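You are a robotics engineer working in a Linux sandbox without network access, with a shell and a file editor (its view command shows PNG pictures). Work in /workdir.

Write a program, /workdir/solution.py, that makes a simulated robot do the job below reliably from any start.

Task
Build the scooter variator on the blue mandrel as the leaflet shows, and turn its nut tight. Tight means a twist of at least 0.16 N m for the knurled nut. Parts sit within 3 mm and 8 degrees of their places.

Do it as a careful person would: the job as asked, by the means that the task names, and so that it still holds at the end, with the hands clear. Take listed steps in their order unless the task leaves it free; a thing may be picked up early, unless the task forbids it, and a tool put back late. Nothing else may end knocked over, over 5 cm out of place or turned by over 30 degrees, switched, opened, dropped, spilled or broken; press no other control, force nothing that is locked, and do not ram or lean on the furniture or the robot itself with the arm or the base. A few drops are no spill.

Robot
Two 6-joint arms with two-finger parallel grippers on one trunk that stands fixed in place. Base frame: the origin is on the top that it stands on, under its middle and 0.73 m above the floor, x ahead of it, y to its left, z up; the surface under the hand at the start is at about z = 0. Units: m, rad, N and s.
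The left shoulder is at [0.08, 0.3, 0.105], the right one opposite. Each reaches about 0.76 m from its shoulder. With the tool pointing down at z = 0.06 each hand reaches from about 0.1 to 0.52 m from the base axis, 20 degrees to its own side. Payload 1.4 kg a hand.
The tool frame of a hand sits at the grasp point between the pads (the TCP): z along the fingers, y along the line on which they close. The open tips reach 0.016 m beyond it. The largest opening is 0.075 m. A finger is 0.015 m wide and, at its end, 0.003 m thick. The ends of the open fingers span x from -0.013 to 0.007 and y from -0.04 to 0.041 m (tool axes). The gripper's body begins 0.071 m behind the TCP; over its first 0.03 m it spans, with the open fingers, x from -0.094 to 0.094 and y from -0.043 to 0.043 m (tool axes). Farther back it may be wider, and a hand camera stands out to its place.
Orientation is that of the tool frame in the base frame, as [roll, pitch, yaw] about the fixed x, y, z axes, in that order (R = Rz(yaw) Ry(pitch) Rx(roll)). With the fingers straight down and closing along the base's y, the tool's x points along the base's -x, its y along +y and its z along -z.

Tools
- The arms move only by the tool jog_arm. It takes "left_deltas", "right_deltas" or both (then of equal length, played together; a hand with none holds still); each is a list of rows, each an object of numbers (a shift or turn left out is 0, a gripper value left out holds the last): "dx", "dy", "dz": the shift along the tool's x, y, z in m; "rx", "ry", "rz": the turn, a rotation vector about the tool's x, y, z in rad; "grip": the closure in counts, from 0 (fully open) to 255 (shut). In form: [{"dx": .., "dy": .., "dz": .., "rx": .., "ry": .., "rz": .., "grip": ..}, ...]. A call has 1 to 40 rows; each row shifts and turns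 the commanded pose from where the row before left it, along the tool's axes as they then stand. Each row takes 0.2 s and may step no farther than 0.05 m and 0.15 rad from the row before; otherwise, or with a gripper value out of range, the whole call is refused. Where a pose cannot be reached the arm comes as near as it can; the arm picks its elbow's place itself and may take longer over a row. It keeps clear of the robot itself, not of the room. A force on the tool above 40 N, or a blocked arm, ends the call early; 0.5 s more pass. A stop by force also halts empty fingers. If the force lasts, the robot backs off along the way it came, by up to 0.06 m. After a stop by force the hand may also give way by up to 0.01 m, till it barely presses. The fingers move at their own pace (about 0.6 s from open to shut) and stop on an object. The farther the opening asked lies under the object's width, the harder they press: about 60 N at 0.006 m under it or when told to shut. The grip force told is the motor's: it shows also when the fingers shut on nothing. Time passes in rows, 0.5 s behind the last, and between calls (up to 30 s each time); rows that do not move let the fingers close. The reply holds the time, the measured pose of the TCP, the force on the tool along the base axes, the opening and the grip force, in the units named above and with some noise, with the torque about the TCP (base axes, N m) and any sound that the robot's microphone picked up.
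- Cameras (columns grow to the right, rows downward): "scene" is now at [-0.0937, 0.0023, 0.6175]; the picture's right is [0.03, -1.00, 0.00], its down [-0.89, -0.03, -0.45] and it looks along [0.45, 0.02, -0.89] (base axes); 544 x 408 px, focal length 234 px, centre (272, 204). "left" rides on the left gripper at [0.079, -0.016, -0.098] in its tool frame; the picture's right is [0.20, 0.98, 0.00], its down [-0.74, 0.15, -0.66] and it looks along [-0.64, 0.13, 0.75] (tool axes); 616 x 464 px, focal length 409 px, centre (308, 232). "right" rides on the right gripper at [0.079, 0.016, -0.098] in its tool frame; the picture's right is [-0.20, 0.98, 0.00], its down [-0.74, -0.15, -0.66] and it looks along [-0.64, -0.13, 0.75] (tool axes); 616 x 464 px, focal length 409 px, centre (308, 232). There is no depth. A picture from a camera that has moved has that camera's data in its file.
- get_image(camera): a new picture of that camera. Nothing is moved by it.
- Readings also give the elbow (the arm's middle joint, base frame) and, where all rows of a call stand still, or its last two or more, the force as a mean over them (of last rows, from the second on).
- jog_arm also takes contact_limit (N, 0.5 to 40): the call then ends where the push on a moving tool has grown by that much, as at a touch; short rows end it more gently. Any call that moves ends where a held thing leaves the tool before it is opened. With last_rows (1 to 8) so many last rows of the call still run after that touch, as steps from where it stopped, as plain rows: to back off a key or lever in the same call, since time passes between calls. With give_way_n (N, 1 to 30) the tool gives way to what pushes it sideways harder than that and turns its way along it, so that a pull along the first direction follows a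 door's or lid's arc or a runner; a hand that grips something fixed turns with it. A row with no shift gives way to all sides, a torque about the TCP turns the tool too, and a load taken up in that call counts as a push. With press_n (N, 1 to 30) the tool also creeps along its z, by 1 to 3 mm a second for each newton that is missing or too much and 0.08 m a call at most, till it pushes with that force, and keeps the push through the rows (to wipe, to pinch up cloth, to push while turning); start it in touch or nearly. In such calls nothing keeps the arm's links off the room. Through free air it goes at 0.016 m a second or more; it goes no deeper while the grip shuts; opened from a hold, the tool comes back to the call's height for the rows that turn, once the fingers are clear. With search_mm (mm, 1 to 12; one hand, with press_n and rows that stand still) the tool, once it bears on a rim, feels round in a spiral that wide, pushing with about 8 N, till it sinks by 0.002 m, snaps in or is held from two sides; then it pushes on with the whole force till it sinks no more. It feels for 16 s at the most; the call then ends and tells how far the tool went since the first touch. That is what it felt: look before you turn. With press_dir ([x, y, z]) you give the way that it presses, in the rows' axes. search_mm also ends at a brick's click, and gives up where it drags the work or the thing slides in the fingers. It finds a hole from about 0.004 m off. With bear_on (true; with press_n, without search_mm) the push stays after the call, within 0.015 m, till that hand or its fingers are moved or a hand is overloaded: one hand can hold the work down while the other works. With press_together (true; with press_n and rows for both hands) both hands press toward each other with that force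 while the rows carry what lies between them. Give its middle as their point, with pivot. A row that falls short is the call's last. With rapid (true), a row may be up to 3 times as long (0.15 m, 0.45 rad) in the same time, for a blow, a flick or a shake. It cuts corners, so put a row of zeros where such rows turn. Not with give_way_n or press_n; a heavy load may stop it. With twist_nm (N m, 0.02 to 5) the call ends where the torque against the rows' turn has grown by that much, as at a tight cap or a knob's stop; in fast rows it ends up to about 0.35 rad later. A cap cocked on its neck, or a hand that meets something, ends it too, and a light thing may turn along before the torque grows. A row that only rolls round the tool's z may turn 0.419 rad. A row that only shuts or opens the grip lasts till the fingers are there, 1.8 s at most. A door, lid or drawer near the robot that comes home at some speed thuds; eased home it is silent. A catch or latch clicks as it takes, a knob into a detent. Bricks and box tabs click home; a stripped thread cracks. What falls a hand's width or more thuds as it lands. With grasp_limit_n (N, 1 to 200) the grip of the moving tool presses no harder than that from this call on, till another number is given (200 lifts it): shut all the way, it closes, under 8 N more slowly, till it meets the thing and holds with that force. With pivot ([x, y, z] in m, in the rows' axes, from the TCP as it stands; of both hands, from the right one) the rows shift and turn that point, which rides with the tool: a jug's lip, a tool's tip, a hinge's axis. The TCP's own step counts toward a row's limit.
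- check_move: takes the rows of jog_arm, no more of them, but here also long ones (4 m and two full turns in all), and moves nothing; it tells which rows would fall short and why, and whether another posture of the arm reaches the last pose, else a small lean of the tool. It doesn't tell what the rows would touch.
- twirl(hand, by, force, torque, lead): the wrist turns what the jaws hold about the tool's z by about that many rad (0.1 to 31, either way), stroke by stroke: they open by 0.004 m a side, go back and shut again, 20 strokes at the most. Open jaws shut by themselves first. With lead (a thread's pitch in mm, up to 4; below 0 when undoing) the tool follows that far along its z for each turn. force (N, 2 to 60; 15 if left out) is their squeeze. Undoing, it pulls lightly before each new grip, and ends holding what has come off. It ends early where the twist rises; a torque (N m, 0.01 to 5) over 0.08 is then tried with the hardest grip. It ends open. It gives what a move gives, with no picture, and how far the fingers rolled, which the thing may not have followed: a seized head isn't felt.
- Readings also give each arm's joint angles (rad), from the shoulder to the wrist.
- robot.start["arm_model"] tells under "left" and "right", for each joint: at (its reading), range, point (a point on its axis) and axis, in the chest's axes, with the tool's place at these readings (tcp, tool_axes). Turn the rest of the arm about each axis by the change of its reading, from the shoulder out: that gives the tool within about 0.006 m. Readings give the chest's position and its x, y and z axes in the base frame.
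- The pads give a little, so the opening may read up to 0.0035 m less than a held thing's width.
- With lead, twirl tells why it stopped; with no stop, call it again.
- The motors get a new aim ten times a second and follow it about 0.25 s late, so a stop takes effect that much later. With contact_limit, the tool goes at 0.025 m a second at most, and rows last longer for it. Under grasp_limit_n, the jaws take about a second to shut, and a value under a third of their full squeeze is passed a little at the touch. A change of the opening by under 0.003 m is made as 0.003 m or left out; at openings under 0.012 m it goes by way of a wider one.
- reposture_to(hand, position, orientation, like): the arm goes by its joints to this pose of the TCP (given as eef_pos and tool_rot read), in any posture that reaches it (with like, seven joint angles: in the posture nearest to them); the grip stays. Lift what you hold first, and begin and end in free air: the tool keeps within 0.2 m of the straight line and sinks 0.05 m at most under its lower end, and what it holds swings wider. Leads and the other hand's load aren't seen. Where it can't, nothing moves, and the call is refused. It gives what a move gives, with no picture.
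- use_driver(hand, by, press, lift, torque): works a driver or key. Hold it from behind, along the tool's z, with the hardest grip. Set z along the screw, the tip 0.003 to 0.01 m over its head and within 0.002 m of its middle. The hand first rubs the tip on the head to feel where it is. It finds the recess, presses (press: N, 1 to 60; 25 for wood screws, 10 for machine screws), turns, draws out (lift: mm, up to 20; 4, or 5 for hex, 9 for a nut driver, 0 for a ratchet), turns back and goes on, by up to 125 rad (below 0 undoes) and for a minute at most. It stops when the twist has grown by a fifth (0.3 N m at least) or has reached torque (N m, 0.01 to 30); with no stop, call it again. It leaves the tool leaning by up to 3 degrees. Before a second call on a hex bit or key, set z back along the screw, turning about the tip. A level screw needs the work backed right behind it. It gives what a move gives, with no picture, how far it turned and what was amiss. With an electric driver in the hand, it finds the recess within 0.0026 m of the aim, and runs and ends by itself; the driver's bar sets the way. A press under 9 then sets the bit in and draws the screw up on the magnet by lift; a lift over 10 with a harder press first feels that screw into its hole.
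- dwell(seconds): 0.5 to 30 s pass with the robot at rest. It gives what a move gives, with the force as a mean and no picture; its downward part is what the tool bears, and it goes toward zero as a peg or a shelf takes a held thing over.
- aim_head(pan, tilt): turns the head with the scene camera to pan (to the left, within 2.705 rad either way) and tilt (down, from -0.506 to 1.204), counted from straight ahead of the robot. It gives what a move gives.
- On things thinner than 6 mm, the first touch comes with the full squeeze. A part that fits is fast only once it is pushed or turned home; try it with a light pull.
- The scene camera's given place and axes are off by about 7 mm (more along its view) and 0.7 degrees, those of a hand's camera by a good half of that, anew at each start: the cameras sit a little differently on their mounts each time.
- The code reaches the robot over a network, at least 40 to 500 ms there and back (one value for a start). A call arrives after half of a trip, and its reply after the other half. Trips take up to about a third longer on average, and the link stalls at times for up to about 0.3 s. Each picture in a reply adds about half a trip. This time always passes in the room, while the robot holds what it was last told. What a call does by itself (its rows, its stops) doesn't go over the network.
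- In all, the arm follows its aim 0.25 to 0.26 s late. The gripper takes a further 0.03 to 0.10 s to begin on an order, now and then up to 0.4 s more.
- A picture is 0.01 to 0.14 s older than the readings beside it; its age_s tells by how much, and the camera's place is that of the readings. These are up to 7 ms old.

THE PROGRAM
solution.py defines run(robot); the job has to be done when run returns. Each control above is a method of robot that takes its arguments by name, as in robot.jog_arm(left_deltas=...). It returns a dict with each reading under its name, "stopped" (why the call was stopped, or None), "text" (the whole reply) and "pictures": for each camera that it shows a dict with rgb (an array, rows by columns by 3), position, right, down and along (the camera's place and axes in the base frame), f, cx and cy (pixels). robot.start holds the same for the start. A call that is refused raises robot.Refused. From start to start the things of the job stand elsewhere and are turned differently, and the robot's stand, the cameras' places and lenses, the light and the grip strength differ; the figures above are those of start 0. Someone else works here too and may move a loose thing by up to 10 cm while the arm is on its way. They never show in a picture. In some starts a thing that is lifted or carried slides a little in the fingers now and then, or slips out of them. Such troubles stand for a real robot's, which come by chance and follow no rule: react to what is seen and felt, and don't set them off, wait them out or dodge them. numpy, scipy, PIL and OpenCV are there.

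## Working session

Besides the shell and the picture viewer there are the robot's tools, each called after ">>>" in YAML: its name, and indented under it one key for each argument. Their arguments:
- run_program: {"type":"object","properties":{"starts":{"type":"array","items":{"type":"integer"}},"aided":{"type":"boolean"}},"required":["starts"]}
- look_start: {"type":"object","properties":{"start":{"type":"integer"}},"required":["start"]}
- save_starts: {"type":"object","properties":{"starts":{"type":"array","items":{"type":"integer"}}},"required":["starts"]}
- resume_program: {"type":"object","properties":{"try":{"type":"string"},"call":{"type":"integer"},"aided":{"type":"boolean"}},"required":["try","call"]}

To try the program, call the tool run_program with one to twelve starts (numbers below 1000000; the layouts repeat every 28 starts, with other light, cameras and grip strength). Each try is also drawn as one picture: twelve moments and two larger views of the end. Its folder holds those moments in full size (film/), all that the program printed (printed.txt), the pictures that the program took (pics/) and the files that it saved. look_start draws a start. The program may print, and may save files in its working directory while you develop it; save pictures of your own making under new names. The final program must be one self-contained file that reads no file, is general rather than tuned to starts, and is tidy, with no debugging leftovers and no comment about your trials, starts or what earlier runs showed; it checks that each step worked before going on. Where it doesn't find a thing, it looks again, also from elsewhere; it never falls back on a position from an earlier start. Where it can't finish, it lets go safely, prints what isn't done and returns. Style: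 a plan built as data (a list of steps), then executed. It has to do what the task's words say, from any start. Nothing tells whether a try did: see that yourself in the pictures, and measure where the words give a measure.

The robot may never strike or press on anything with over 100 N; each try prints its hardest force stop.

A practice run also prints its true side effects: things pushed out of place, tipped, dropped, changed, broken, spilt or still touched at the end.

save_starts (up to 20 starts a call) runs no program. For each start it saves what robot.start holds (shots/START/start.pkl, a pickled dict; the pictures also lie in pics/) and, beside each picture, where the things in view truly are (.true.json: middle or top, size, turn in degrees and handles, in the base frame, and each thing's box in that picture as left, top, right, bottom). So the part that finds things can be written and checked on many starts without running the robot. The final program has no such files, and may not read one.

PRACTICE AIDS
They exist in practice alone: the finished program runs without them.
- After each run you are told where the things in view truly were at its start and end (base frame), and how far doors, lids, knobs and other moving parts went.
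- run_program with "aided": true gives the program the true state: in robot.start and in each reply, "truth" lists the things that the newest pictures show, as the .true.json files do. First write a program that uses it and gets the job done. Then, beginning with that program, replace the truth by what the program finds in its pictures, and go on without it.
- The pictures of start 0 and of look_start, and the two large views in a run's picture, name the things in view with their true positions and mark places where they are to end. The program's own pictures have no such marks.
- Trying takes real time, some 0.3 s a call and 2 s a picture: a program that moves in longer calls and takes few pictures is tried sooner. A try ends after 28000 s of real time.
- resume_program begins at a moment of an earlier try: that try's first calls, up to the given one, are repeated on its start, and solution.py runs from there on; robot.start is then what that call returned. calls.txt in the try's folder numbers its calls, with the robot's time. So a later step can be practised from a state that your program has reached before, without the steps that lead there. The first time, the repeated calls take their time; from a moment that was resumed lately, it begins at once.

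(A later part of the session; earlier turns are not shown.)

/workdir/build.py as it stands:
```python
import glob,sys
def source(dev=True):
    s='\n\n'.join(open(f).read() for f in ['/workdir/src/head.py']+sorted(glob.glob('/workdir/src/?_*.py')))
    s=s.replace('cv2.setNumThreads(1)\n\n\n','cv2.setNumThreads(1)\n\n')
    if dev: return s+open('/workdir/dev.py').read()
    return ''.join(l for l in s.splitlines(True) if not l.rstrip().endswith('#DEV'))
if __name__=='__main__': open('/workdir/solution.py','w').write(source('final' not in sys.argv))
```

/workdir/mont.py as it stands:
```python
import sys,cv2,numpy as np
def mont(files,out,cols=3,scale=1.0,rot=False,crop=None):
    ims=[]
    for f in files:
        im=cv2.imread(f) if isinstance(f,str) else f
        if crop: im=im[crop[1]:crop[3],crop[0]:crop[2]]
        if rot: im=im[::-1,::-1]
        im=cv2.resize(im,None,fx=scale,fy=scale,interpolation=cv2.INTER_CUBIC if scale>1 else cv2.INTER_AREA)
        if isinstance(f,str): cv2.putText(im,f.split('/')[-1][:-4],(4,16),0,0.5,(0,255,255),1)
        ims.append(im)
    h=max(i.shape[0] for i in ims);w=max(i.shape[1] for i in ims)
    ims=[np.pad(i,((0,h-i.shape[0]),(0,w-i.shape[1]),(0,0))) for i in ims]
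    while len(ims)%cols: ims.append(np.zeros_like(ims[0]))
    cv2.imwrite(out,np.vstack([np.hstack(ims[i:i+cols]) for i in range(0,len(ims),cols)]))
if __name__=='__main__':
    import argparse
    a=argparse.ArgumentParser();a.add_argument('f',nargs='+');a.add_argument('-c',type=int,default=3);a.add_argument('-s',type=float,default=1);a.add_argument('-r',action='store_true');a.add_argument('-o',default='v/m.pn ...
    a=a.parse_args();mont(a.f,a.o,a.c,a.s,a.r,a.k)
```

```bash
cd /workdir && cat src/c_kinds.py src/d_arm.py
```

```text
# ---------------------------------------------------------------- the parts

SHAFT_TOP = 0.13
SIDEWAYS, OVERTURNED = rot_x(90 * DEG), rot_x(180 * DEG)
Grip = namedtuple('Grip', 'tool width cost')


def grips(width, centre, closing, approach, pitches, depths, cost=0.0):
    """Grips across a width (mm) at a centre. They pitch about the closing line; the tips reach a depth past the centre."""
    axes = np.c_[np.cross(closing, approach), closing, approach]
    return [Grip(Pose(np.multiply(centre, MM), axes @ rot_y(-pitch * DEG)) @ Pose([0, 0, (depth - 15.5) * MM]),
                 width * MM, cost + 0.004 * abs(pitch - pitches[0]) + 0.06 * abs(depth - depths[0]))
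            for pitch in pitches for depth in depths]


def from_above(width, height, depths, closing=(0, 1, 0), cost=0.0):
    return grips(width, (0, 0, height), closing, -UP, (20, 10, 0, 30, 40, 50, -10, -20, -30, -40), depths, cost)


def when_lying(width, height):
    """Slanted grips by which a ring that lies on its side can be set upright."""
    return [grip for side in (1, -1)
            for grip in grips(width, (0, 0, height), (0, 1, 0), -UP, side * np.array([55, 65, 75]), (3,), 0.5)]


def all_round(width, centre, closing, depths, cost):
    """Grips from every side that is square to the closing line."""
    return [grip for pitch in range(0, 360, 15)
            for grip in grips(width, centre, closing, np.roll(closing, 1), (pitch,), depths, cost)]


def fin_grip(pitch):
    """A grip across three fins of the fixed pulley; the fingers' straight edges slant in under its rim."""
    axes = rot_y(-(90 + pitch) * DEG)
    return Grip(Pose([0.0492, 0, 0.009], axes) @ Pose([-0.008, 0, -0.0045]), 0.0445, 0.04 * abs(pitch - 47))


class Kind:
    """A sort of part.

    It looks the same when it is turned by its period about z, and also overturned if it is reversible.
    It is mostly found in one of its usual attitudes, but may fall into a rare one.
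    It lies at one of its heights (mm), and weighs about so many newtons.
    """

    def __init__(self, name, shape, colour, grips=(), period=0, reversible=False, usual=(np.eye(3),), rare=(),
                 heights=(0,), weight=0.2):
        self.name, self.shape, self.colour, self.grips, self.period = name, shape.done(), colour, grips, period * DEG
        self.usual, self.rare, self.heights, self.weight = usual, rare, np.multiply(heights, MM), weight
        self.large = shape.radius > 30 * MM
        self.likenesses = Pose.stack([self.centred(rot_z(angle * DEG) @ flip).shifted(shape.middle)
                                      for angle in np.arange(0, 360, period or 10)
                                      for flip in (np.eye(3), OVERTURNED)[:1 + reversible]])

    def centred(self, R):
        return Pose(-R @ self.shape.middle, R)

    def resting(self, R, xy=(0, 0), height=0.0):
        """The pose in which it lies with these axes on a level support."""
        pose = self.centred(R)
        return pose.shifted([*xy, height - pose(self.shape.points)[:, 2].min()])

    def settled(self, pose):
        """The pose into which it tips on the bench when it is let go."""
        ups = [R[2] @ like for R in self.usual + self.rare for like in self.likenesses.R]
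        up = pose.R @ max(ups, key=lambda up: pose.R[2] @ up)
        return self.resting(exp(unit(np.cross(up, UP)) * angle_between(up, UP)) @ pose.R, pose(self.shape.middle)[:2])

    def stances(self, attitudes, xy, heights):
        step = min(15 * DEG, 3 * MM / self.shape.radius)
        return [self.resting(rot_z(yaw) @ R, xy, height) for R in attitudes for height in heights for yaw in
                np.arange(0, self.period + 1e-6 if abs(R[2, 2]) > 0.5 else 2 * np.pi if self.period else np.pi, step)]


def tube(bore, radius, height, chamfer, sort=Shape):
    return sort(int(radius) + 2).turned((bore, 0, height), (radius - chamfer, 0, height),
                                        (radius, chamfer, height - chamfer))


MANDREL = Kind('mandrel', Shape(57).turned(
    (0, 0, 130), (5.05, 0, 130), (5.05, 0, 127.2), (5.9, 0, 127.2), (5.9, 0, 110), (6.95, 0, 108.3), (6.95, 0, 42.4),
    (15, 0, 42.4), (15, 0, 25), (53, 0, 25), (55, 0, 23)), 'blue')
FIXED_PULLEY = Kind(
    'fixed pulley', Shape(56).turned((7.15, 9, 21), (12, 9, 21), (54, 9, 11.5)).prism(box(26, 52, 1.2), 0, 9, 15), 'grey',
    [fin_grip(pitch) for pitch in (47, 43, 51, 55, 59)], period=24, heights=(25, 0), weight=2.9)
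SHIM = Kind('shim', tube(7.4, 12, 4, 0.1), 'gold', from_above(24, 2, (4, 2.5, 1)), reversible=True, heights=(15, 0))
BOSS = Kind('boss', tube(7.2, 12, 34, 0.8), 'grey', from_above(24, 23, (8,)) + when_lying(24, 21), reversible=True,
            rare=(SIDEWAYS,), weight=0.7)
SLIDING_PULLEY = Kind(
    'sliding pulley', Shape(56).turned((12.2, 0, 32), (16, 0.8, 32), (17, 1, 31), (17, 1, 12.5), (43, 6.6, 12.5),
                                       (43, 6.6, 30.7), (45.5, 7.2, 30.7), (45.5, 7.2, 12.3), (54, 9, 12.3))
    .prism([(16.2, 0), (40.6, -14.1), (43, 0), (40.6, 14.1)], 12.5, 22, 6)
    .prism(box(32, 42.5, 8.1), 12.5, np.array([12.6, 24, 24, 12.6]), 6, 30 * DEG)
    .prism(box(36, 44, 1.9), 12.5, 46.5, 3), 'grey',
    [grip for angle in range(0, 120, 10) for grip in from_above(34, 28, (3,), rot_z(angle * DEG)[:, 1])], period=120,
    weight=2.8)
ROLLER = Kind(
    'roller', tube(2.3, 10, 15, 0.8, Barrel).circle(7, 0).circle(7, 15), 'orange',
    grips(15, (0, 0, 7.5), UP, (1, 0, 0), (0,), (-1, 0.5, -2.5)) + grips(15, (0, 0, 7.5), UP, (1, 0, 0), (0,), (-4.5,), 0.8)
    + [grip for pitch in range(0, 180, 10) for grip in grips(20, (0, 0, 7.5), (0, 1, 0), -UP, (pitch,), (4, 2), 0.6)],
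    reversible=True, usual=(SIDEWAYS, np.eye(3)), heights=(0, 7))
RAMP_PLATE = Kind(
    'ramp plate', Shape(43).turned((7.1, 0, 18), (13, 0, 18)).prism(notched_disc(41.6, 29.6, 7.05), 5, 7.5).circle(13, 7.5),
    'gold', [grip for angle in range(0, 120, 10) for grip in from_above(26, 14, (4, 2), rot_z(angle * DEG)[:, 1])], period=120,
    weight=1.0)
SLIDE_FACE = [(9.5, 17), (9.5, 8), (6.5, 8), (6.5, 1.2), (5.3, 0), (3.55, 0), (2.35, 1.2)]
SLIDE = Kind(
    'slide', Shape(13).prism(slotted(-6, 5.8, 9.5, -0.5, 2.35), 8, 17, edges=False)
    .prism(slotted(-6, 5.8, 6.5, -0.5, 2.35), 1.2, 8, edges=False)
    .traced([(-6, 0, 17), (-6, 9.5, 17), (5.8, 9.5, 17), (5.8, 2.35, 17), (-0.5, 2.35, 17), (-0.5, 0, 17)],
            [(5.8, y, z) for y, z in SLIDE_FACE + [(2.35, 17)]], [(-6, y, z) for y, z in SLIDE_FACE + [(0, 1.4)]],
            [(-6, 9.5, 8), (5.8, 9.5, 8)], [(-6, 6.5, 1.2), (5.8, 6.5, 1.2)],
            [(-0.5, 2.35, 17), (-0.5, 2.35, 1.4), (-0.5, 0, 1.4)]), 'white',
    [grip for side in (1, -1) for grip in from_above(19, 12.5, (2.5, 1), (0, side, 0))
     + all_round(19, (0, 0, 12), (0, side, 0), (0,), 0.5) + all_round(12, (0, 0, 10), (side, 0, 0), (2, 0), 1.0)]
    + [grip for angle in (17, -17, 163, -163) for grip in from_above(21.5, 12.5, (2.5,), rot_z(angle * DEG)[:, 1], 1.4)],
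    period=360, rare=(OVERTURNED, rot_y(90 * DEG), rot_y(-90 * DEG), SIDEWAYS, SIDEWAYS.T))
SPACER = Kind('spacer', tube(7.5, 13, 10, 0.3), 'grey', from_above(26, 5.5, (4, 2)) + when_lying(26, 7), reversible=True,
              rare=(SIDEWAYS,))
NUT = Kind('nut', tube(6, 16, 14, 0.8), 'grey', from_above(32, 8, (5, 3)) + when_lying(32, 9), reversible=True,
           rare=(SIDEWAYS,), weight=0.6)

PULLEY_REST = Kind('pulley rest', Shape(33).turned((0, 0, 44), (7, 0, 44), (7, 0, 25), (19, 0, 25), (19, 0, 8), (32, 0, 8)),
                   'wood')
SHIM_REST = Kind('shim rest', Shape(30).prism(box(-22, 22, 18), 0, 3).prism(box(-4.5, 4.5, 18), 3, 15), 'wood', period=180)
RACK = Kind('rack', Shape(82).prism(box(-72, 72, 36), 0, 8).prism(np.add(box(-72, 72, 2), (0, 10)), 8, 10, 2)
            .prism(np.add(box(-72, 72, 2), (0, 30)), 8, 10, 2), 'wood', period=180)

KIT = {MANDREL: 1, SLIDING_PULLEY: 1, FIXED_PULLEY: 1, RAMP_PLATE: 1, ROLLER: 6, SHIM: 1, NUT: 1, SPACER: 1, BOSS: 1,
       SLIDE: 3}


class Part:
    """A thing on the bench. It may be fitted to the stack, staged for the left arm, caught aloft on the stack, or lost."""

    def __init__(self, kind, pose):
        self.kind, self.pose, self.score = kind, pose, 0.0
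        self.fitted = self.staged = self.aloft = self.lost = False

    @property
    def middle(self):
        return self.pose(self.kind.shape.middle)

    def support(self):
        """The height of the usual support that it lies on."""
        lowest = self.pose(self.kind.shape.points)[:, 2].min()
        return self.kind.heights[abs(self.kind.heights - lowest).argmin()]

    def is_usual(self):
        return any(self.pose.R[2] @ (R[2] @ like) > 0.9 for R in self.kind.usual for like in self.kind.likenesses.R)
# ---------------------------------------------------------------- the arms

JOINTS_LOW = np.array([-2.583, -1.536, 0.035, -1.536, 0.25, -2.059])
JOINTS_HIGH = np.array([3.019, 2.059, 3.054, 1.536, 2.89, 2.059])
UPPER_ARM, FOREARM, FOREARM_BEND, WRIST_LINK = 0.264, np.hypot(0.245, 0.06), np.arctan2(0.06, 0.245), 0.074
LINKS = np.array([UPPER_ARM, FOREARM, WRIST_LINK])
WRIST_TO_TCP = np.array([0.044, 0.0, 0.1663])
JOINT_PLAY = np.array([0.007, 0.017, 0.018, 0.021, 0.019, 0.014])
USUAL_LAG = np.array([[-8, 0, -21, -24, -16, -14], [7, 5, 14, 23, 16, 13]]) * 1e-3
LAG_BY_REACH = np.array([[0, -23, 0, 0, 0, 0], [0, 12.5, 0, 0, 0, 0]]) * 1e-3
STIFFNESS = np.array([80, 80, 80, 10, 10, 10])
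SAG = np.array([[0, 5, 0, 0, 0, 0], [0, 2.8, 3.2, 0, 0, 0], [0, 1.4, 1.7, 4.5, 0, 0]]) * 1e-3
WIDEST = 0.075

TIPS = np.array([0.0, 0.0, 0.012])
FINGER_TIP = Hull(block((-6.7, 7.1), (0, 2), (15.5,)), block((-28, 7.3), (0, 6.3), (-13.5,)))
FINGER = Hull(block((-28, 7.3), (0, 6.3), (-13.5,)), block((-62, 7.4), (1, 22.5), (-52,)),
              block((-80, 7.4), (2, 25), (-71,)))
FINGER_ROOM = Hull(FINGER.corners / MM, block((-28, 7.3), (-4.5,), (-17,)), block((-80, 7.4), (-4.5,), (-71,)))
HAND = [Hull(block((-94, 8), (-46, 46), (-100, -71)), block((-84, -60), (-46, 46), (-57,))),
        Hull(drum(35, (-200, -100), -44, 8)), Hull(block((-15, 102), (-32, 32), (-125, -92)))]
ROBOT_BODY = np.concatenate([
    column((0.007, 0, 0.004), (0.007, 0, 0.012), 0.056), column((0.007, 0, 0), (-0.16, 0, 0.6), 0.032),
    *(column((0.06, y, 0), (0.06, y, 0.14), 0.05) for y in (0.3, -0.3)),
    *(column((0.06, y - 0.07, 0.004), (0.06, y + 0.07, 0.004), 0.04) for y in (0.3, -0.3))])


def link_angles(q):
    """How far the upper arm, the forearm and the wrist's link lean from plumb."""
    return np.cumsum(q[..., 1:4], -1) - [0, FOREARM_BEND, 0]


def sag(q):
    """How far the joints give under the arm's weight."""
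    return np.sin(link_angles(q)) @ SAG


def lifted(q, by):
    """Joint readings with the shoulder raised by this angle."""
    return np.clip(q - by * np.array([0, 1, -0.25, 0, 0, 0]), JOINTS_LOW + 0.1, JOINTS_HIGH - 0.1)


def row(a, b):
    """The row of jog_arm that leads from one pose to another."""
    return dict(zip(('dx', 'dy', 'dz', 'rx', 'ry', 'rz'), (a.inv() @ b - Pose()).tolist()))


class Arm:
    """One arm: its kinematics, corrected by the calibration, and moves that make up for the joints' friction."""

    def __init__(self, robot, name):
        self.robot, self.name = robot, name
        self.side = 1 if name == 'left' else -1
        self.base = np.array([0.06, 0.3 * self.side, 0.0])
        self.offsets, self.shift = np.zeros(6), np.zeros(3)
        self.lag = USUAL_LAG
        self.read(robot.start)
        self.command = self.first_joints = self.q
        self.given_mount = self.nominal(self.q).inv() @ camera_pose(robot.start['pictures'][name])
        self.mount = self.rough_mount = self.given_mount
        self.bench_tint = None
        self.held = self.in_hand = self.width = None
        self.way_out, self.mishaps = [], []

    def links(self, q):
        """The places of the shoulder, the elbow, the forearm's end and the wrist."""
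        angles = link_angles(q)
        r, z = np.cumsum([0.02, *LINKS * np.sin(angles)]), np.cumsum([0.105, *LINKS * np.cos(angles)])
        return self.base + np.c_[r * np.cos(q[0]), -self.side * r * np.sin(q[0]), z]

    def nominal(self, q):
        R = (rot_z(-self.side * q[0]) @ rot_y(q[1] + q[2] + q[3] - np.pi) @ rot_x(self.side * (q[4] - np.pi / 2))
             @ rot_z(self.side * q[5]) @ DOWN)
        return Pose(self.links(q)[-1] + R @ WRIST_TO_TCP, R)

    def nominal_joints(self, pose):
        """The joint angles for a pose or an array of poses; NaN where the arm is too short."""
        wrist = pose.p - pose.R @ WRIST_TO_TCP - self.base
        heading = bearing(wrist)
        c, s, axes = np.cos(heading)[..., None], np.sin(heading)[..., None], pose.R @ DOWN
        ahead, aside = c * axes[..., 0, :] + s * axes[..., 1, :], c * axes[..., 1, :] - s * axes[..., 0, :]
        pitch = np.arctan2(ahead[..., 2], axes[..., 2, 2]) + np.pi
        r = norm(wrist[..., :2]) - 0.02 - WRIST_LINK * np.sin(pitch)
        z = wrist[..., 2] - 0.105 - WRIST_LINK * np.cos(pitch)
        cosine = (r * r + z * z - UPPER_ARM ** 2 - FOREARM ** 2) / (2 * UPPER_ARM * FOREARM)
        bend = np.arccos(np.where(abs(cosine) < 0.97, cosine, np.nan))
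        shoulder = np.arctan2(r, z) - np.arctan2(FOREARM * np.sin(bend), UPPER_ARM + FOREARM * np.cos(bend))
        elbow = bend + FOREARM_BEND
        return np.stack([-self.side * heading, shoulder, elbow, pitch - shoulder - elbow,
                         np.pi / 2 - self.side * np.arcsin(np.clip(aside[..., 2], -1, 1)),
                         self.side * np.arctan2(aside[..., 0], aside[..., 1])], -1)

    def pose(self, q=None):
        """Where the tool truly is at these readings."""
        q = self.q if q is None else q
        return self.nominal(q + self.offsets + sag(q)).shifted(self.shift)

    def joints(self, pose):
        q = self.nominal_joints(pose.shifted(-self.shift)) - self.offsets
        return q - sag(q)

    @staticmethod
    def leeway(q):
        """How far the joints are from where they cannot go.

        That is past their limits, with the camera against the forearm, or with the wrist over the shoulder.
        """
        limits = (np.minimum(q - JOINTS_LOW, JOINTS_HIGH - q) - JOINT_PLAY).min(-1)
        camera = np.max([1.62 - abs(q[..., 5]), 1.05 - q[..., 3], (q[..., 4] - np.pi / 2) * np.sign(q[..., 5]) + 0.12], 0)
        wrist_out = 0.02 + np.sin(link_angles(q)) @ LINKS
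        return np.nan_to_num(np.min([limits, camera, 5 * (wrist_out - 0.05)], 0), nan=-1.0)

    def read(self, reply):
        """Takes over the readings; the tool's pose tells the joints more finely than their own angles do."""
        self.gap, self.angles = reply[self.name + '_finger_gap'], list(reply[self.name + '_joint angles'])
        axes = Rotation.from_euler('xyz', reply[self.name + '_tool_rot']).as_matrix()
        fine, coarse = self.nominal_joints(Pose(reply[self.name + '_eef_pos'], axes)), np.delete(self.angles, 2)
        self.q = fine if abs(fine - coarse).max() < 0.03 else coarse

    def rows(self, commands):
        """Rows of jog_arm that lead through these joint commands, and the command at the end of each."""
        rows, ends, last = [], [], self.command
        for command in commands:
            for count in itertools.count(1):
                between = np.linspace(last, command, count + 1)
                steps = [row(self.nominal(a), self.nominal(b)) for a, b in zip(between, between[1:])]
                if (norm(np.reshape([list(step.values()) for step in steps], (-1, 2, 3))) < (0.048, 0.145)).all():
                    break
            rows += steps
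            ends += list(between[1:])
            last = command
        return rows, ends

    def check(self, rows):
        return self.robot.check_move(**{self.name + '_deltas': rows[:40]})['text']

    def send(self, commands, **options):
        """Plays the commands; a stop that was asked for by an option is told in the reply, any other is a trouble."""
        rows, ends = self.rows(commands)
        for first in range(0, len(rows), 40):
            reply = self.robot.jog_arm(**{self.name + '_deltas': rows[first:first + 40]}, **options)
            self.read(reply)
            self.command = ends[first:first + 40][-1]
            if reply['stopped'] or 'out of reach' in reply['text']:
                self.command = self.q
                if 'commanded pose is now' not in reply['text']:
                    self.anchor()
                if 'amount asked' in (reply['stopped'] or ''):
                    break
                raise Trouble(f"the {self.name} arm stopped: {reply['stopped'] or 'out of reach'}")
        if self.held and not self.is_holding():
            raise Trouble(f'the {self.held.kind.name} has slipped out')
        return reply

    def anchor(self):
        """Makes sure that the robot's commanded pose is the one that is reckoned with here."""
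        pose = self.nominal(self.command)
        try:
            self.read(self.robot.reposture_to(hand=self.name, position=pose.p.tolist(), like=self.angles,
                                              orientation=Rotation.from_matrix(pose.R).as_euler('xyz').tolist()))
        except self.robot.Refused as refusal:
            print(f'The {self.name} arm keeps its aim: {refusal}')

    def is_holding(self):
        return self.width - 5 * MM < self.gap < self.width + 4 * MM

    def burden(self, q):
        """How much farther the soft joints must be told to go to bear the held part."""
        if not self.held:
            return np.zeros(6)
        middle = self.in_hand(self.held.kind.shape.middle)
        rises = np.array([self.nominal(q + step)(middle)[2] for step in 1e-4 * np.eye(6)]) - self.nominal(q)(middle)[2]
        return self.held.kind.weight * rises / 1e-4 / STIFFNESS

    def lags(self, q):
        """By how much the commands have to lead the joints downward and upward; the shoulder's friction grows with reach."""
        return self.lag + LAG_BY_REACH * np.sin(link_angles(q)[:2]).sum() + self.burden(q)

    def commands(self, path):
        """Commands that lead each joint in the way that it has to go, or leave it stuck; and these ways."""
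        commands, ways, last = [], np.zeros(6), self.q
        for q in path:
            moving = abs(q - last) > 0.0015
            ways, last = np.where(moving, np.sign(q - last), ways), np.where(moving, q, last)
            down, up = self.lags(q)
            commands.append(np.clip(q + (up + down) / 2 + ways * (up - down) / 2, JOINTS_LOW + 0.004, JOINTS_HIGH - 0.004))
        return commands, ways

    def follow(self, path, learn=0.0, rest=2, **options):
        """Moves through these joint readings; a short move through free air may teach the lags."""
        commands, ways = self.commands(path)
        before = self.q, self.command, self.lag.copy()  #DEV
        reply = self.send(commands + commands[-1:] * rest, **options)
        joints(sys._getframe(1).f_code.co_name, self, before, path, commands, ways, learn, self.burden(path[-1]))  #DEV
        surprise = learn * np.clip(path[-1] - self.q, -0.01, 0.01)
        self.lag = np.clip(self.lag + np.where([ways < 0, ways > 0], surprise, 0), USUAL_LAG - 0.012, USUAL_LAG + 0.012)
        return reply

    def line(self, goal, step):
        """The joint readings along a straight way to the goal."""
        here = self.pose()
        twist = goal - here
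        count = int(max(norm(twist[:3]) / step, norm(twist[3:]) / 0.08)) + 1
        path = self.joints(Pose.stack([here.nudged(twist * k / count) for k in range(1, count + 1)]))
        if self.leeway(path).min() < -0.03:
            raise Trouble(f'the {self.name} arm cannot reach')
        return list(path)

    def go_straight(self, goal, step=10 * MM, **options):
        return self.follow(self.line(goal, step), **options)

    def settle(self, goal, within=(1.2 * MM, 1.2 * MM), point=TIPS, tries=6, side=UP, anew=False, learn=0.25):
        """Lands the joints that are off, again and again, till a point of the tool reads as at the goal.

        The joints stick and slip, so each backs off and comes anew, as the tool comes from that side.
        The tolerances are those along the arm and across it.
        """
        q = self.joints(goal)
        if self.leeway(q) < -0.03:
            raise Trouble(f'the {self.name} arm cannot reach')
        descent = np.nan_to_num(q - self.joints(goal.shifted(6 * MM * unit(side))))
        ways = np.where(abs(descent) > 1e-3, np.sign(descent), 1)
        for attempt in range(tries):
            error = (goal(point) - self.pose()(point)) @ rot_z(-self.side * q[0])
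            askew = (abs(q - self.q) > 0.012) | (anew and attempt == 0)
            along, across = abs(error[0]) > within[0] or abs(error[2]) > 1.5 * MM, abs(error[1]) > within[1]
            off = askew | np.array([across, along, along, along, across, across])
            if not off.any():
                break
            if attempt == 3:
                self.anchor()
            back = np.where(off, q - ways * np.maximum(abs(descent), 0.01), self.q)
            self.follow([back, back, np.where(off, q, self.q)], learn)

    def grip(self, gap, **options):
        counts = int(np.clip(round(255 * (1 - gap / WIDEST)), 0, 255))
        self.read(self.robot.jog_arm(**{self.name + '_deltas': [{'grip': counts}]}, **options))

    def picture(self):
        return self.robot.get_image(camera=self.name)['pictures'][self.name]

    def look(self):
        return View(self.picture(), self)

    def clearance(self, q, gap, obstacles, load=None):
        """The room, up to 30 mm, between the obstacle points or the bench and the arm with its load (hull, in hand)."""
        tool = self.pose(q)
        near = (obstacles - tool.p) @ tool.R
        near = near[(near[:, 2] < (0.14 if load else 0.046)) & (abs(near[:, :2]) < 0.135).all(1)]
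        beside = near[(abs(near[:, 1]) < gap / 2 + 0.055) & (near[:, 0] < 0.037) & (near[:, 2] < 0.046)]
        beside[:, 1] = abs(beside[:, 1]) - gap / 2
        behind = near[near[:, 2] < -0.04]
        rooms = [30 * MM]
        for hull, points, allowance, reach in ([(FINGER_TIP, beside, 0, gap / 2), (FINGER_ROOM, beside, 0.7 * MM, gap / 2)]
                                               + [(hull, behind, 4 * MM, 0) for hull in HAND]):
            lowest = tool.p[2] + min((hull.corners * [1, side, 1] + [0, side * reach, 0]).dot(tool.R[2]).min()
                                     for side in (1, -1))
            rooms.append(min(hull.distance(points), lowest) - allowance)
        if load:
            hull, in_hand = load
            rooms += [hull.distance(in_hand.inv()(near)), (tool @ in_hand)(hull.corners)[:, 2].min()]
        links = self.links(q + self.offsets)[1:] + self.shift
        high = obstacles[obstacles[:, 2] > links[:, 2].min() - 0.07]
        return min(rooms + [min(distance_to_line(high, a, b), b[2]) - 0.04 for a, b in zip(links, links[1:])])

    def is_barred(self, tool):
        """Tells whether the robot keeps the hand from this pose or its surroundings, as too near to its own body."""
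        q = self.joints(tool)
        body, links = tool.inv()(ROBOT_BODY), self.links(q)[1:]
        room = min([hull.distance(body) for hull in HAND + [FINGER]]
                   + [distance_to_line(ROBOT_BODY, a, b) - 0.04 for a, b in zip(links, links[1:])])
        if room > 60 * MM and q[2] < 2.3:
            return False
        way = [*np.linspace(self.command, lifted(q, 0.5), 6), lifted(q, 0.25)]
        poses = [*map(self.nominal, way)] + [self.nominal(q).shifted([*xy, -3 * MM]) for xy in ring(8 * MM, 6)]
        short = re.search(r'short: row ([\d, ]+)', self.check([row(a, b) for a, b in zip(poses, poses[1:])]))
        return bool(short) and int(short[1].split(',')[-1]) >= len(way)

    def hold(self):
        return Grip(self.in_hand.inv(), self.width, 0)

    def load(self):
        return self.held and (self.held.kind.shape.hull, self.in_hand)

    def sweep(self, a, b, step):
        """Joint readings from a to b, no more than about a step apart at any point of the hand."""
        poses = [self.pose(q) for q in np.linspace(a, b, 5)]
        length = sum(max(norm((y - x)[:3]), 0.27 * norm((y - x)[3:])) for x, y in zip(poses, poses[1:]))
        return list(np.linspace(a, b, int(length / step) + 2)[1:])

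    def detours(self, a, b):
        """Lists of joint readings to pass on the way from a to b, the plainest first."""
        yield []
        for by in (0.15, 0.3, 0.5, 0.8):
            yield from ([lifted((a + b) / 2, 1.5 * by)], [lifted(a, by)], [lifted(b, by)],
                        [lifted(a, by), lifted(b, by)])
        chance = np.random.default_rng(0)
        for _ in range(150):
            yield [lifted(q + chance.normal(0, 0.25, 6), chance.uniform(0, 0.9)) for q in (a, b)]

    def room(self, q, obstacles):
        return self.clearance(q, self.gap, obstacles, self.load())

    def way_up(self, q, obstacles):
        """Joint readings from these straight upward, as far as that gains the room that it takes to travel."""
        if self.leeway(q) < -0.03:
            raise Trouble(f'the {self.name} arm cannot reach')
        path, room = [q], self.room(q, obstacles)
        for height in np.arange(1, 9) * 10 * MM:
            higher = self.joints(self.pose(q).raised(height))
            if room > 10 * MM or self.leeway(higher) < 0 or (more := self.room(higher, obstacles)) < room - MM:
                break
            path, room = path + [higher], more
        return path

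    def cross(self, goal, obstacles):
        """Goes to these joint readings on a way that keeps clear of the obstacles."""
        ends = [(self.pose(q), self.room(q, obstacles)) for q in (self.q, goal)]
        leeway = min(0.0, self.leeway(self.q), self.leeway(goal)) - 0.02

        def is_clear(q):
            here = self.pose(q)
            need = min(18 * MM, *(has - 1.5 * MM + 0.12 * norm(here.p - end.p) for end, has in ends))
            return self.leeway(q) >= leeway and self.room(q, obstacles) >= need

        for vias in self.detours(self.q, goal):
            legs = list(zip([self.q] + vias, vias + [goal]))
            if all(is_clear(q) for a, b in legs for q in self.sweep(a, b, 15 * MM)):
                path = [q for a, b in legs for q in self.sweep(a, b, 34 * MM) + [b]]
                path[-2] = 0.8 * path[-1] + 0.2 * (path[-3] if len(path) > 2 else self.q)
                if 'every row' in self.check(self.rows(self.commands(path)[0])[0]):
                    self.follow(path)
                    return self.anchor()
        raise Trouble(f'the {self.name} arm finds no free way')

    def travel(self, goal, obstacles, stay_above=False):
        """Goes to these joint readings; where there is little room, it leaves upward and arrives from above."""
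        down = self.way_up(goal, obstacles)[::-1]
        up = self.way_up(self.q, obstacles)[1:] if self.leeway(self.q) > 0 else []
        if up:
            self.follow(up)
        self.cross(down[0], obstacles)
        if down[1:] and not stay_above:
            self.settle(self.pose(down[0]), (2 * MM, 2 * MM), tries=2)
            self.follow(down[1:])

    def posture(self, heading, radius, height, lean):
        """The joint readings for a tool that leans outward at this place."""
        return self.joints(Pose(self.base + rot_z(heading) @ [radius, 0, height], rot_z(heading) @ rot_y(-lean) @ DOWN))

    def rise(self):
        """Lifts the hand straight up from where it starts."""
        self.anchor()
        out = self.pose().p - self.base
        self.go_straight(self.pose(self.posture(bearing(out), norm(out[:2]), 0.24, 35 * DEG)), 20 * MM)

    def park(self, obstacles):
        q = self.posture(self.side * 50 * DEG, 0.27, 0.3, 40 * DEG)
        if abs(q - self.q).max() > 0.1:
            self.travel(q, obstacles)

    def viewpoint(self, target, distance, heading, tilt, roll):
        """The joint readings at which the camera sees the target past the fingers, along a ray tilted from plumb."""
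        ray = unit(self.mount.R @ [0, -0.27, 1])
        across = unit(np.cross(ray, [1, 0, 0]))
        in_tool = np.c_[np.cross(across, ray), across, ray]
        ahead = bearing(target - self.base)
        in_room = rot_z(ahead + heading) @ rot_y(-tilt) @ rot_z(roll - heading) @ DOWN
        R = in_room @ in_tool.T
        return self.joints(Pose(target - distance * in_room[:, 2] - R @ self.mount.p, R))
```

```bash
cd /workdir && cat src/dev.py 2>/dev/null || cat dev.py; cat off.py; cat u23.py; ls runs/022_start55; ls runs/022_start55/ov | sed -n '/09[5-9]/,$p' | head -60 | tr '\n' ' '
```

```text
# ================= development harness (not in the final file)
import pickle, sys, time, io, os
np.set_printoptions(precision=1, suppress=True, linewidth=220)
_LOG = []
def note(*a):
    with open('notes.txt', 'a') as f: print(f'[{_R.n if _R else 0} {_R.clock if _R else 0:.0f}]', *a, file=f)
_R = None
def joints(tag, arm, *a):
    if _R:
        with open('joints.pkl', 'ab') as f: pickle.dump((tag, _R.n, arm.name, arm.q, arm.command, bool(arm.held) and arm.held.kind.name, *a), f)
class _P(pickle.Pickler):
    def persistent_id(self, o):
        if isinstance(o, _Robot): return 'robot'
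        if type(o).__name__ == 'Kind': return 'kind:' + o.name
        if isinstance(o, type) and globals().get(o.__name__) is o: return 'class:' + o.__name__
    def reducer_override(self, o):
        if globals().get(type(o).__name__) is type(o) and type(o).__name__ in ('Pose', 'Arm', 'View', 'Part', 'Bench', 'Builder', 'Grid'):
            return object.__new__, (type(o),), o.__dict__
        return NotImplemented
class _U(pickle.Unpickler):
    def persistent_load(self, k):
        if k == 'robot': return _R
        if k.startswith('kind:'): return [x for x in globals().values() if type(x).__name__ == 'Kind' and x.name == k[5:]][0]
        return globals()[k[6:]]
def dump(name, o):
    with open(name + '.pkl', 'wb') as f: _P(f).dump(o)
def undump(path):
    with open(path, 'rb') as f: return _U(f).load()
class _Robot:
    def __init__(s, r): s.r, s.start, s.Refused, s.n, s.clock, s.truth = r, r.start, r.Refused, 0, 0, None
    def __getattr__(s, k):
        def call(**kw):
            s.n += 1
            o = getattr(s.r, k)(**kw); s.clock = o.get('clock', s.clock); s.last = o
            if o.get('truth'): s.truth = o['truth']
            tail = o['text'].split('head pan')[-1].split('\n', 1)[1:] if 'head pan' in o['text'] else [o['text'][:80]]
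            with open('texts.txt', 'a') as f: print(s.n, s.clock, k, o['text'].split('clock')[0][:300].replace('\n', ' | ') if 'clock' in o['text'] else '', '||', ''.join(tail)[:400].replace('\n', ' | '), [x[:600] for x in o['text'].split('\n') if 'sound' in x or 'heard' in x or 'short' in x or 'of reach' in x] or '', file=f)
            return o
        return call
import json, glob
CFG = json.load(open('/workdir/cfg.json')) if os.path.exists('/workdir/cfg.json') else {}
def start_number(): return int(os.getcwd().split('start')[-1].split('_')[0])
def cached(job):
    path = f'/workdir/cache/{start_number()}.pkl'
    if not CFG.get('cache') or not os.path.exists(path): return False
    arms, job.bench, job.middle = undump(path); job.grid = Grid((-0.05, job.middle - 0.45), (0.72, 0.85), 2 * MM)
    for a, b in zip(job.arms, arms): a.offsets, a.shift, a.mount, a.bench_tint = b.offsets, b.shift, b.mount, b.bench_tint
    for p in job.bench.parts: p.staged = False; job.bench.ground = np.r_[job.bench.ground, p.middle[None, :2]] if p.kind in KIT else job.bench.ground
    job.bench.clutter = np.r_[job.bench.clutter, beyond_survey(job.middle)]
    job.begin_stack()
    return True
def checkpoint(job, number):
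    if number == 0:
        job.first = 0
        if CFG.get('resume'):
            job = undump('/workdir/runs/' + CFG['resume']); _R.n = job.calls
            for a in job.arms: a.read(_R.start) if 'left_eef_pos' in _R.start else 0
    elif number > job.first:
        job.first, job.calls = number, _R.n; dump(f'job{number}_call{_R.n}', job)
    if number >= job.first: note('=====', number, PLAN[number].name)
    return None if number > CFG.get('last', 99) else job
def overlay(view, shape, pose, screens=(), zoom=300, pad=14):
    uv = view.project(pose(shape.hull.corners)); lo = np.clip(uv.min(0) - pad, 0, view.size - 30).astype(int); hi = np.clip(uv.max(0) + pad, lo + 30, view.size).astype(int)
    im = view.rgb[lo[1]:hi[1], lo[0]:hi[0], ::-1]; im = (255 * (im / max(120, np.percentile(im, 99.5))).clip(0, 1) ** .7).astype(np.uint8); z = zoom / max(im.shape[:2]); im = cv2.resize(im, None, fx=z, fy=z, interpolation=cv2.INTER_CUBIC)
    for u in (view.project(pose(visible_edges(shape, pose, view, screens)[0])) - lo + .5) * z - .5: cv2.circle(im, tuple(np.round(u * 4).astype(int)), 3, (255, 0, 255), -1, cv2.LINE_AA, 2)
    return im[::-1, ::-1].copy()
def show(tag, view, thing, found, screens=(), before=None):
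    shape = thing.kind.shape if hasattr(thing, 'kind') else thing; before = before or thing.pose; name = thing.kind.name if hasattr(thing, 'kind') else ''
    d = np.r_[(found.pose(shape.middle) - before(shape.middle)) * 1e3, (found.pose - before)[3:] / DEG]
    if tag == 'hold': d = np.r_[d[:3] @ view.tool.R, d[3:] @ view.tool.R]
    note(tag, name, round(found.score, 2), found.count, d)
    if not _R: return
    os.makedirs('ov', exist_ok=True); im = overlay(view, shape, found.pose, screens, 380); cv2.putText(im, f'{_R.n} {tag} {found.score:.2f}', (3, 14), 0, .5, (0, 255, 255)); cv2.imwrite(f'ov/{_R.n:04d}_{tag}.jpg', im)
    if CFG.get('views'): dump(f'ov/{_R.n:04d}_{tag}', (view, thing if name else None, found.pose, before))
    for t in (_R.truth or []) if name and tag != 'stack' else []:
        if name in t['name'] and 'rest' not in t['name'] and norm(found.pose(shape.middle) - t['centre']) < .03: note('   truth', (found.pose(shape.middle) - t['centre']) * 1e3, 'tilt', t['tilt'], round(angle_between(found.pose.R[:, 2], UP) / DEG, 1), 'yaw', t['yaw'], round(found.pose.yaw / DEG, 1))
_run = run
def run(robot):
    global _R
    _R = _Robot(robot); t = time.time()
    try: _run(_R)
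    except Exception:
        import traceback; note(traceback.format_exc()); raise
ATTEMPTS = CFG.get('attempts', ATTEMPTS)
import build,json,glob,time,sys
exec(build.source())
from mont import mont
Arm.is_barred=lambda s,t:min(h.distance(t.inv()(ROBOT_BODY)) for h in HAND+[FINGER])<0.012
STARTS=[0,2,5,8,9,11,13,15,17,22,23,27]
def truth(k):
    out=[]
    for f in ('scene','left','right'):
        for t in json.load(open(f'shots/{k%28}/pics/000_{f}.true.json'))['things']:
            if not any(t['name']==o['name'] and t['centre']==o['centre'] for o in out): out.append(t)
    return out
def cal(k): return undump(f'runs/008_start{k}/cal.pkl')
KEY={'blue mandrel':'mandrel','finned fixed pulley':'fixed','brass shim':'shim','steel boss':'boss','sliding pulley':'sliding','orange roller':'roller','gold ramp plate':'ramp','white slide':'slide','dark spacer':'spacer','knurled nut':'nut'}
def true_pose(t):
    k=KEY[t['name']];c=np.array(t['centre']);y=t['yaw']*DEG;z=t['foot_top_z']
    if k=='roller' and z[1]-z[0]>.017: return Pose(c,rot_z(y)@rot_x(np.pi/2))@Pose([0,0,-.0075])
    return Pose([c[0],c[1],z[0]],rot_z(y+(30*DEG if k in('sliding','ramp') else 0)))
def over(view,items,zoom=300,pad=10,screens=()):
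    uv=np.concatenate([view.project(p(s.hull.corners)) for s,p in items]);lo=np.clip(uv.min(0)-pad,0,view.size-10).astype(int);hi=np.clip(uv.max(0)+pad,lo+10,view.size).astype(int)
    im=view.rgb[lo[1]:hi[1],lo[0]:hi[0],::-1];im=(255*(im/max(120,np.percentile(im,99.5))).clip(0,1)**.75).astype(np.uint8);z=zoom/max(im.shape[:2]);im=cv2.resize(im,None,fx=z,fy=z,interpolation=cv2.INTER_CUBIC)
    for s,p in items:
        pts,_=visible_edges(s,p,view,[(a,b) for a,b in list(items)+list(screens) if b is not p])
        for u in (view.project(p(pts))-lo+.5)*z-.5: cv2.circle(im,tuple(np.round(u*4).astype(int)),3,(255,0,255),-1,cv2.LINE_AA,2)
    return im
def tune(make,par,steps,cases,free,rounds=3,reaches=(2,1.5,1.5)):
    "cases: [pose, views, screens]"
    def score(par,keep=False):
        s=make(**par);tot=0;n=0
        for c in cases:
            f=fit(s,c[0],c[1],free,c[2],reaches);tot+=f.score*f.count;n+=f.count
            if keep: c[0]=f.pose
        return tot/n
    best=score(par,True)
    for r in range(rounds):
        for k,st in steps.items():
            for d in (st/2**r,-st/2**r):
                while True:
                    p2={**par,k:round(par[k]+d,2)};s=score(p2)
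                    if s<=best: break
                    best,par=s,p2
        best=score(par,True);print(round(best,3),par)
    return par
KIND={'mandrel':MANDREL,'fixed':FIXED_PULLEY,'shim':SHIM,'boss':BOSS,'sliding':SLIDING_PULLEY,'roller':ROLLER,'ramp':RAMP_PLATE,'slide':SLIDE,'spacer':SPACER,'nut':NUT}
SHAPES={k:v.shape for k,v in KIND.items()}
def cal2(k):
    arms,views=cal(k);m=truth(k)[0]['centre'];m=[t for t in truth(k) if 'mandrel' in t['name']][0]['centre']
    x,y=np.mgrid[.1:.42:.005,-.25:.25:.005].reshape(2,-1);G=np.c_[x,y+m[1],0*x]
    for who in (*arms,None):
        vs=[v for v in views if v.arm is who]
        if not vs: continue
        b=np.median(np.concatenate([v.tint_at(G) for v in vs]),0)
        for v in vs: v.bench_tint=b
    return arms,views,np.array(m)
exec(open('off.py').read())
import builtins
def note(*a): print(*a)
def test(run,job,pics):
    for p in pics:
        j=undump(f'runs/{run}/'+job); v=undump(f'runs/{run}/ov/{p}_stack.pkl')[0]; t=time.time()
        print(p,j.search_stack(v),j.surveyed.p*1e3,round(time.time()-t,1))
test('020_start34','job2_call150.pkl',['0169','0200','0231','0162'])
for f in sorted(glob.glob('runs/020_start3[5678]/job13_*'))+glob.glob('runs/020_start42/job13_*'):
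    run=f.split('/')[1]; n=int(f.split('call')[1][:-4]); p=min(x.split('/')[-1][:4] for x in glob.glob(f'runs/{run}/ov/*_stack.pkl') if int(x.split('/')[-1][:4])>n)
    test(run,f.split('/')[-1],[p])
cache.pkl
calls.txt
film
film.png
job10_call703.pkl
job11_call846.pkl
job12_call1004.pkl
job13_call1113.pkl
job1_call151.pkl
job2_call152.pkl
job3_call218.pkl
job4_call281.pkl
job5_call325.pkl
job6_call326.pkl
job7_call486.pkl
job8_call528.pkl
job9_call649.pkl
joints.pkl
notes.txt
ov
pics
printed.txt
solution.py
survey.pkl
texts.txt
0954_hold.jpg 0954_hold.pkl 0959_part.jpg 0959_part.pkl 0965_part.jpg 0965_part.pkl 0968_part.jpg 0968_part.pkl 0972_hold.jpg 0972_hold.pkl 0976_hold.jpg 0976_hold.pkl 0976_stack.jpg 0976_stack.pkl 0979_hold.jpg 0979_hold.pkl 0979_stack.jpg 0979_stack.pkl 0983_seated.jpg 0983_seated.pkl 0983_stack.jpg 0983_stack.pkl 0992_search.jpg 0992_search.pkl 1004_again.jpg 1004_again.pkl 1004_stack.jpg 1004_stack.pkl 1015_stack.jpg 1015_stack.pkl 1021_stack.jpg 1021_stack.pkl 1033_stack.jpg 1033_stack.pkl 1041_stack.jpg 1041_stack.pkl 1051_part.jpg 1051_part.pkl 1055_hold.jpg 1055_hold.pkl 1060_hold.jpg 1060_hold.pkl 1066_part.jpg 1066_part.pkl 1083_part.jpg 1083_part.pkl 1087_part.jpg 1087_part.pkl 1091_hold.jpg 1091_hold.pkl 1095_hold.jpg 1095_hold.pkl 1095_stack.jpg 1095_stack.pkl 1104_hold.jpg 1104_hold.pkl 1104_stack.jpg 1104_stack.pkl 1106_hold.jpg 1106_hold.pkl 
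```

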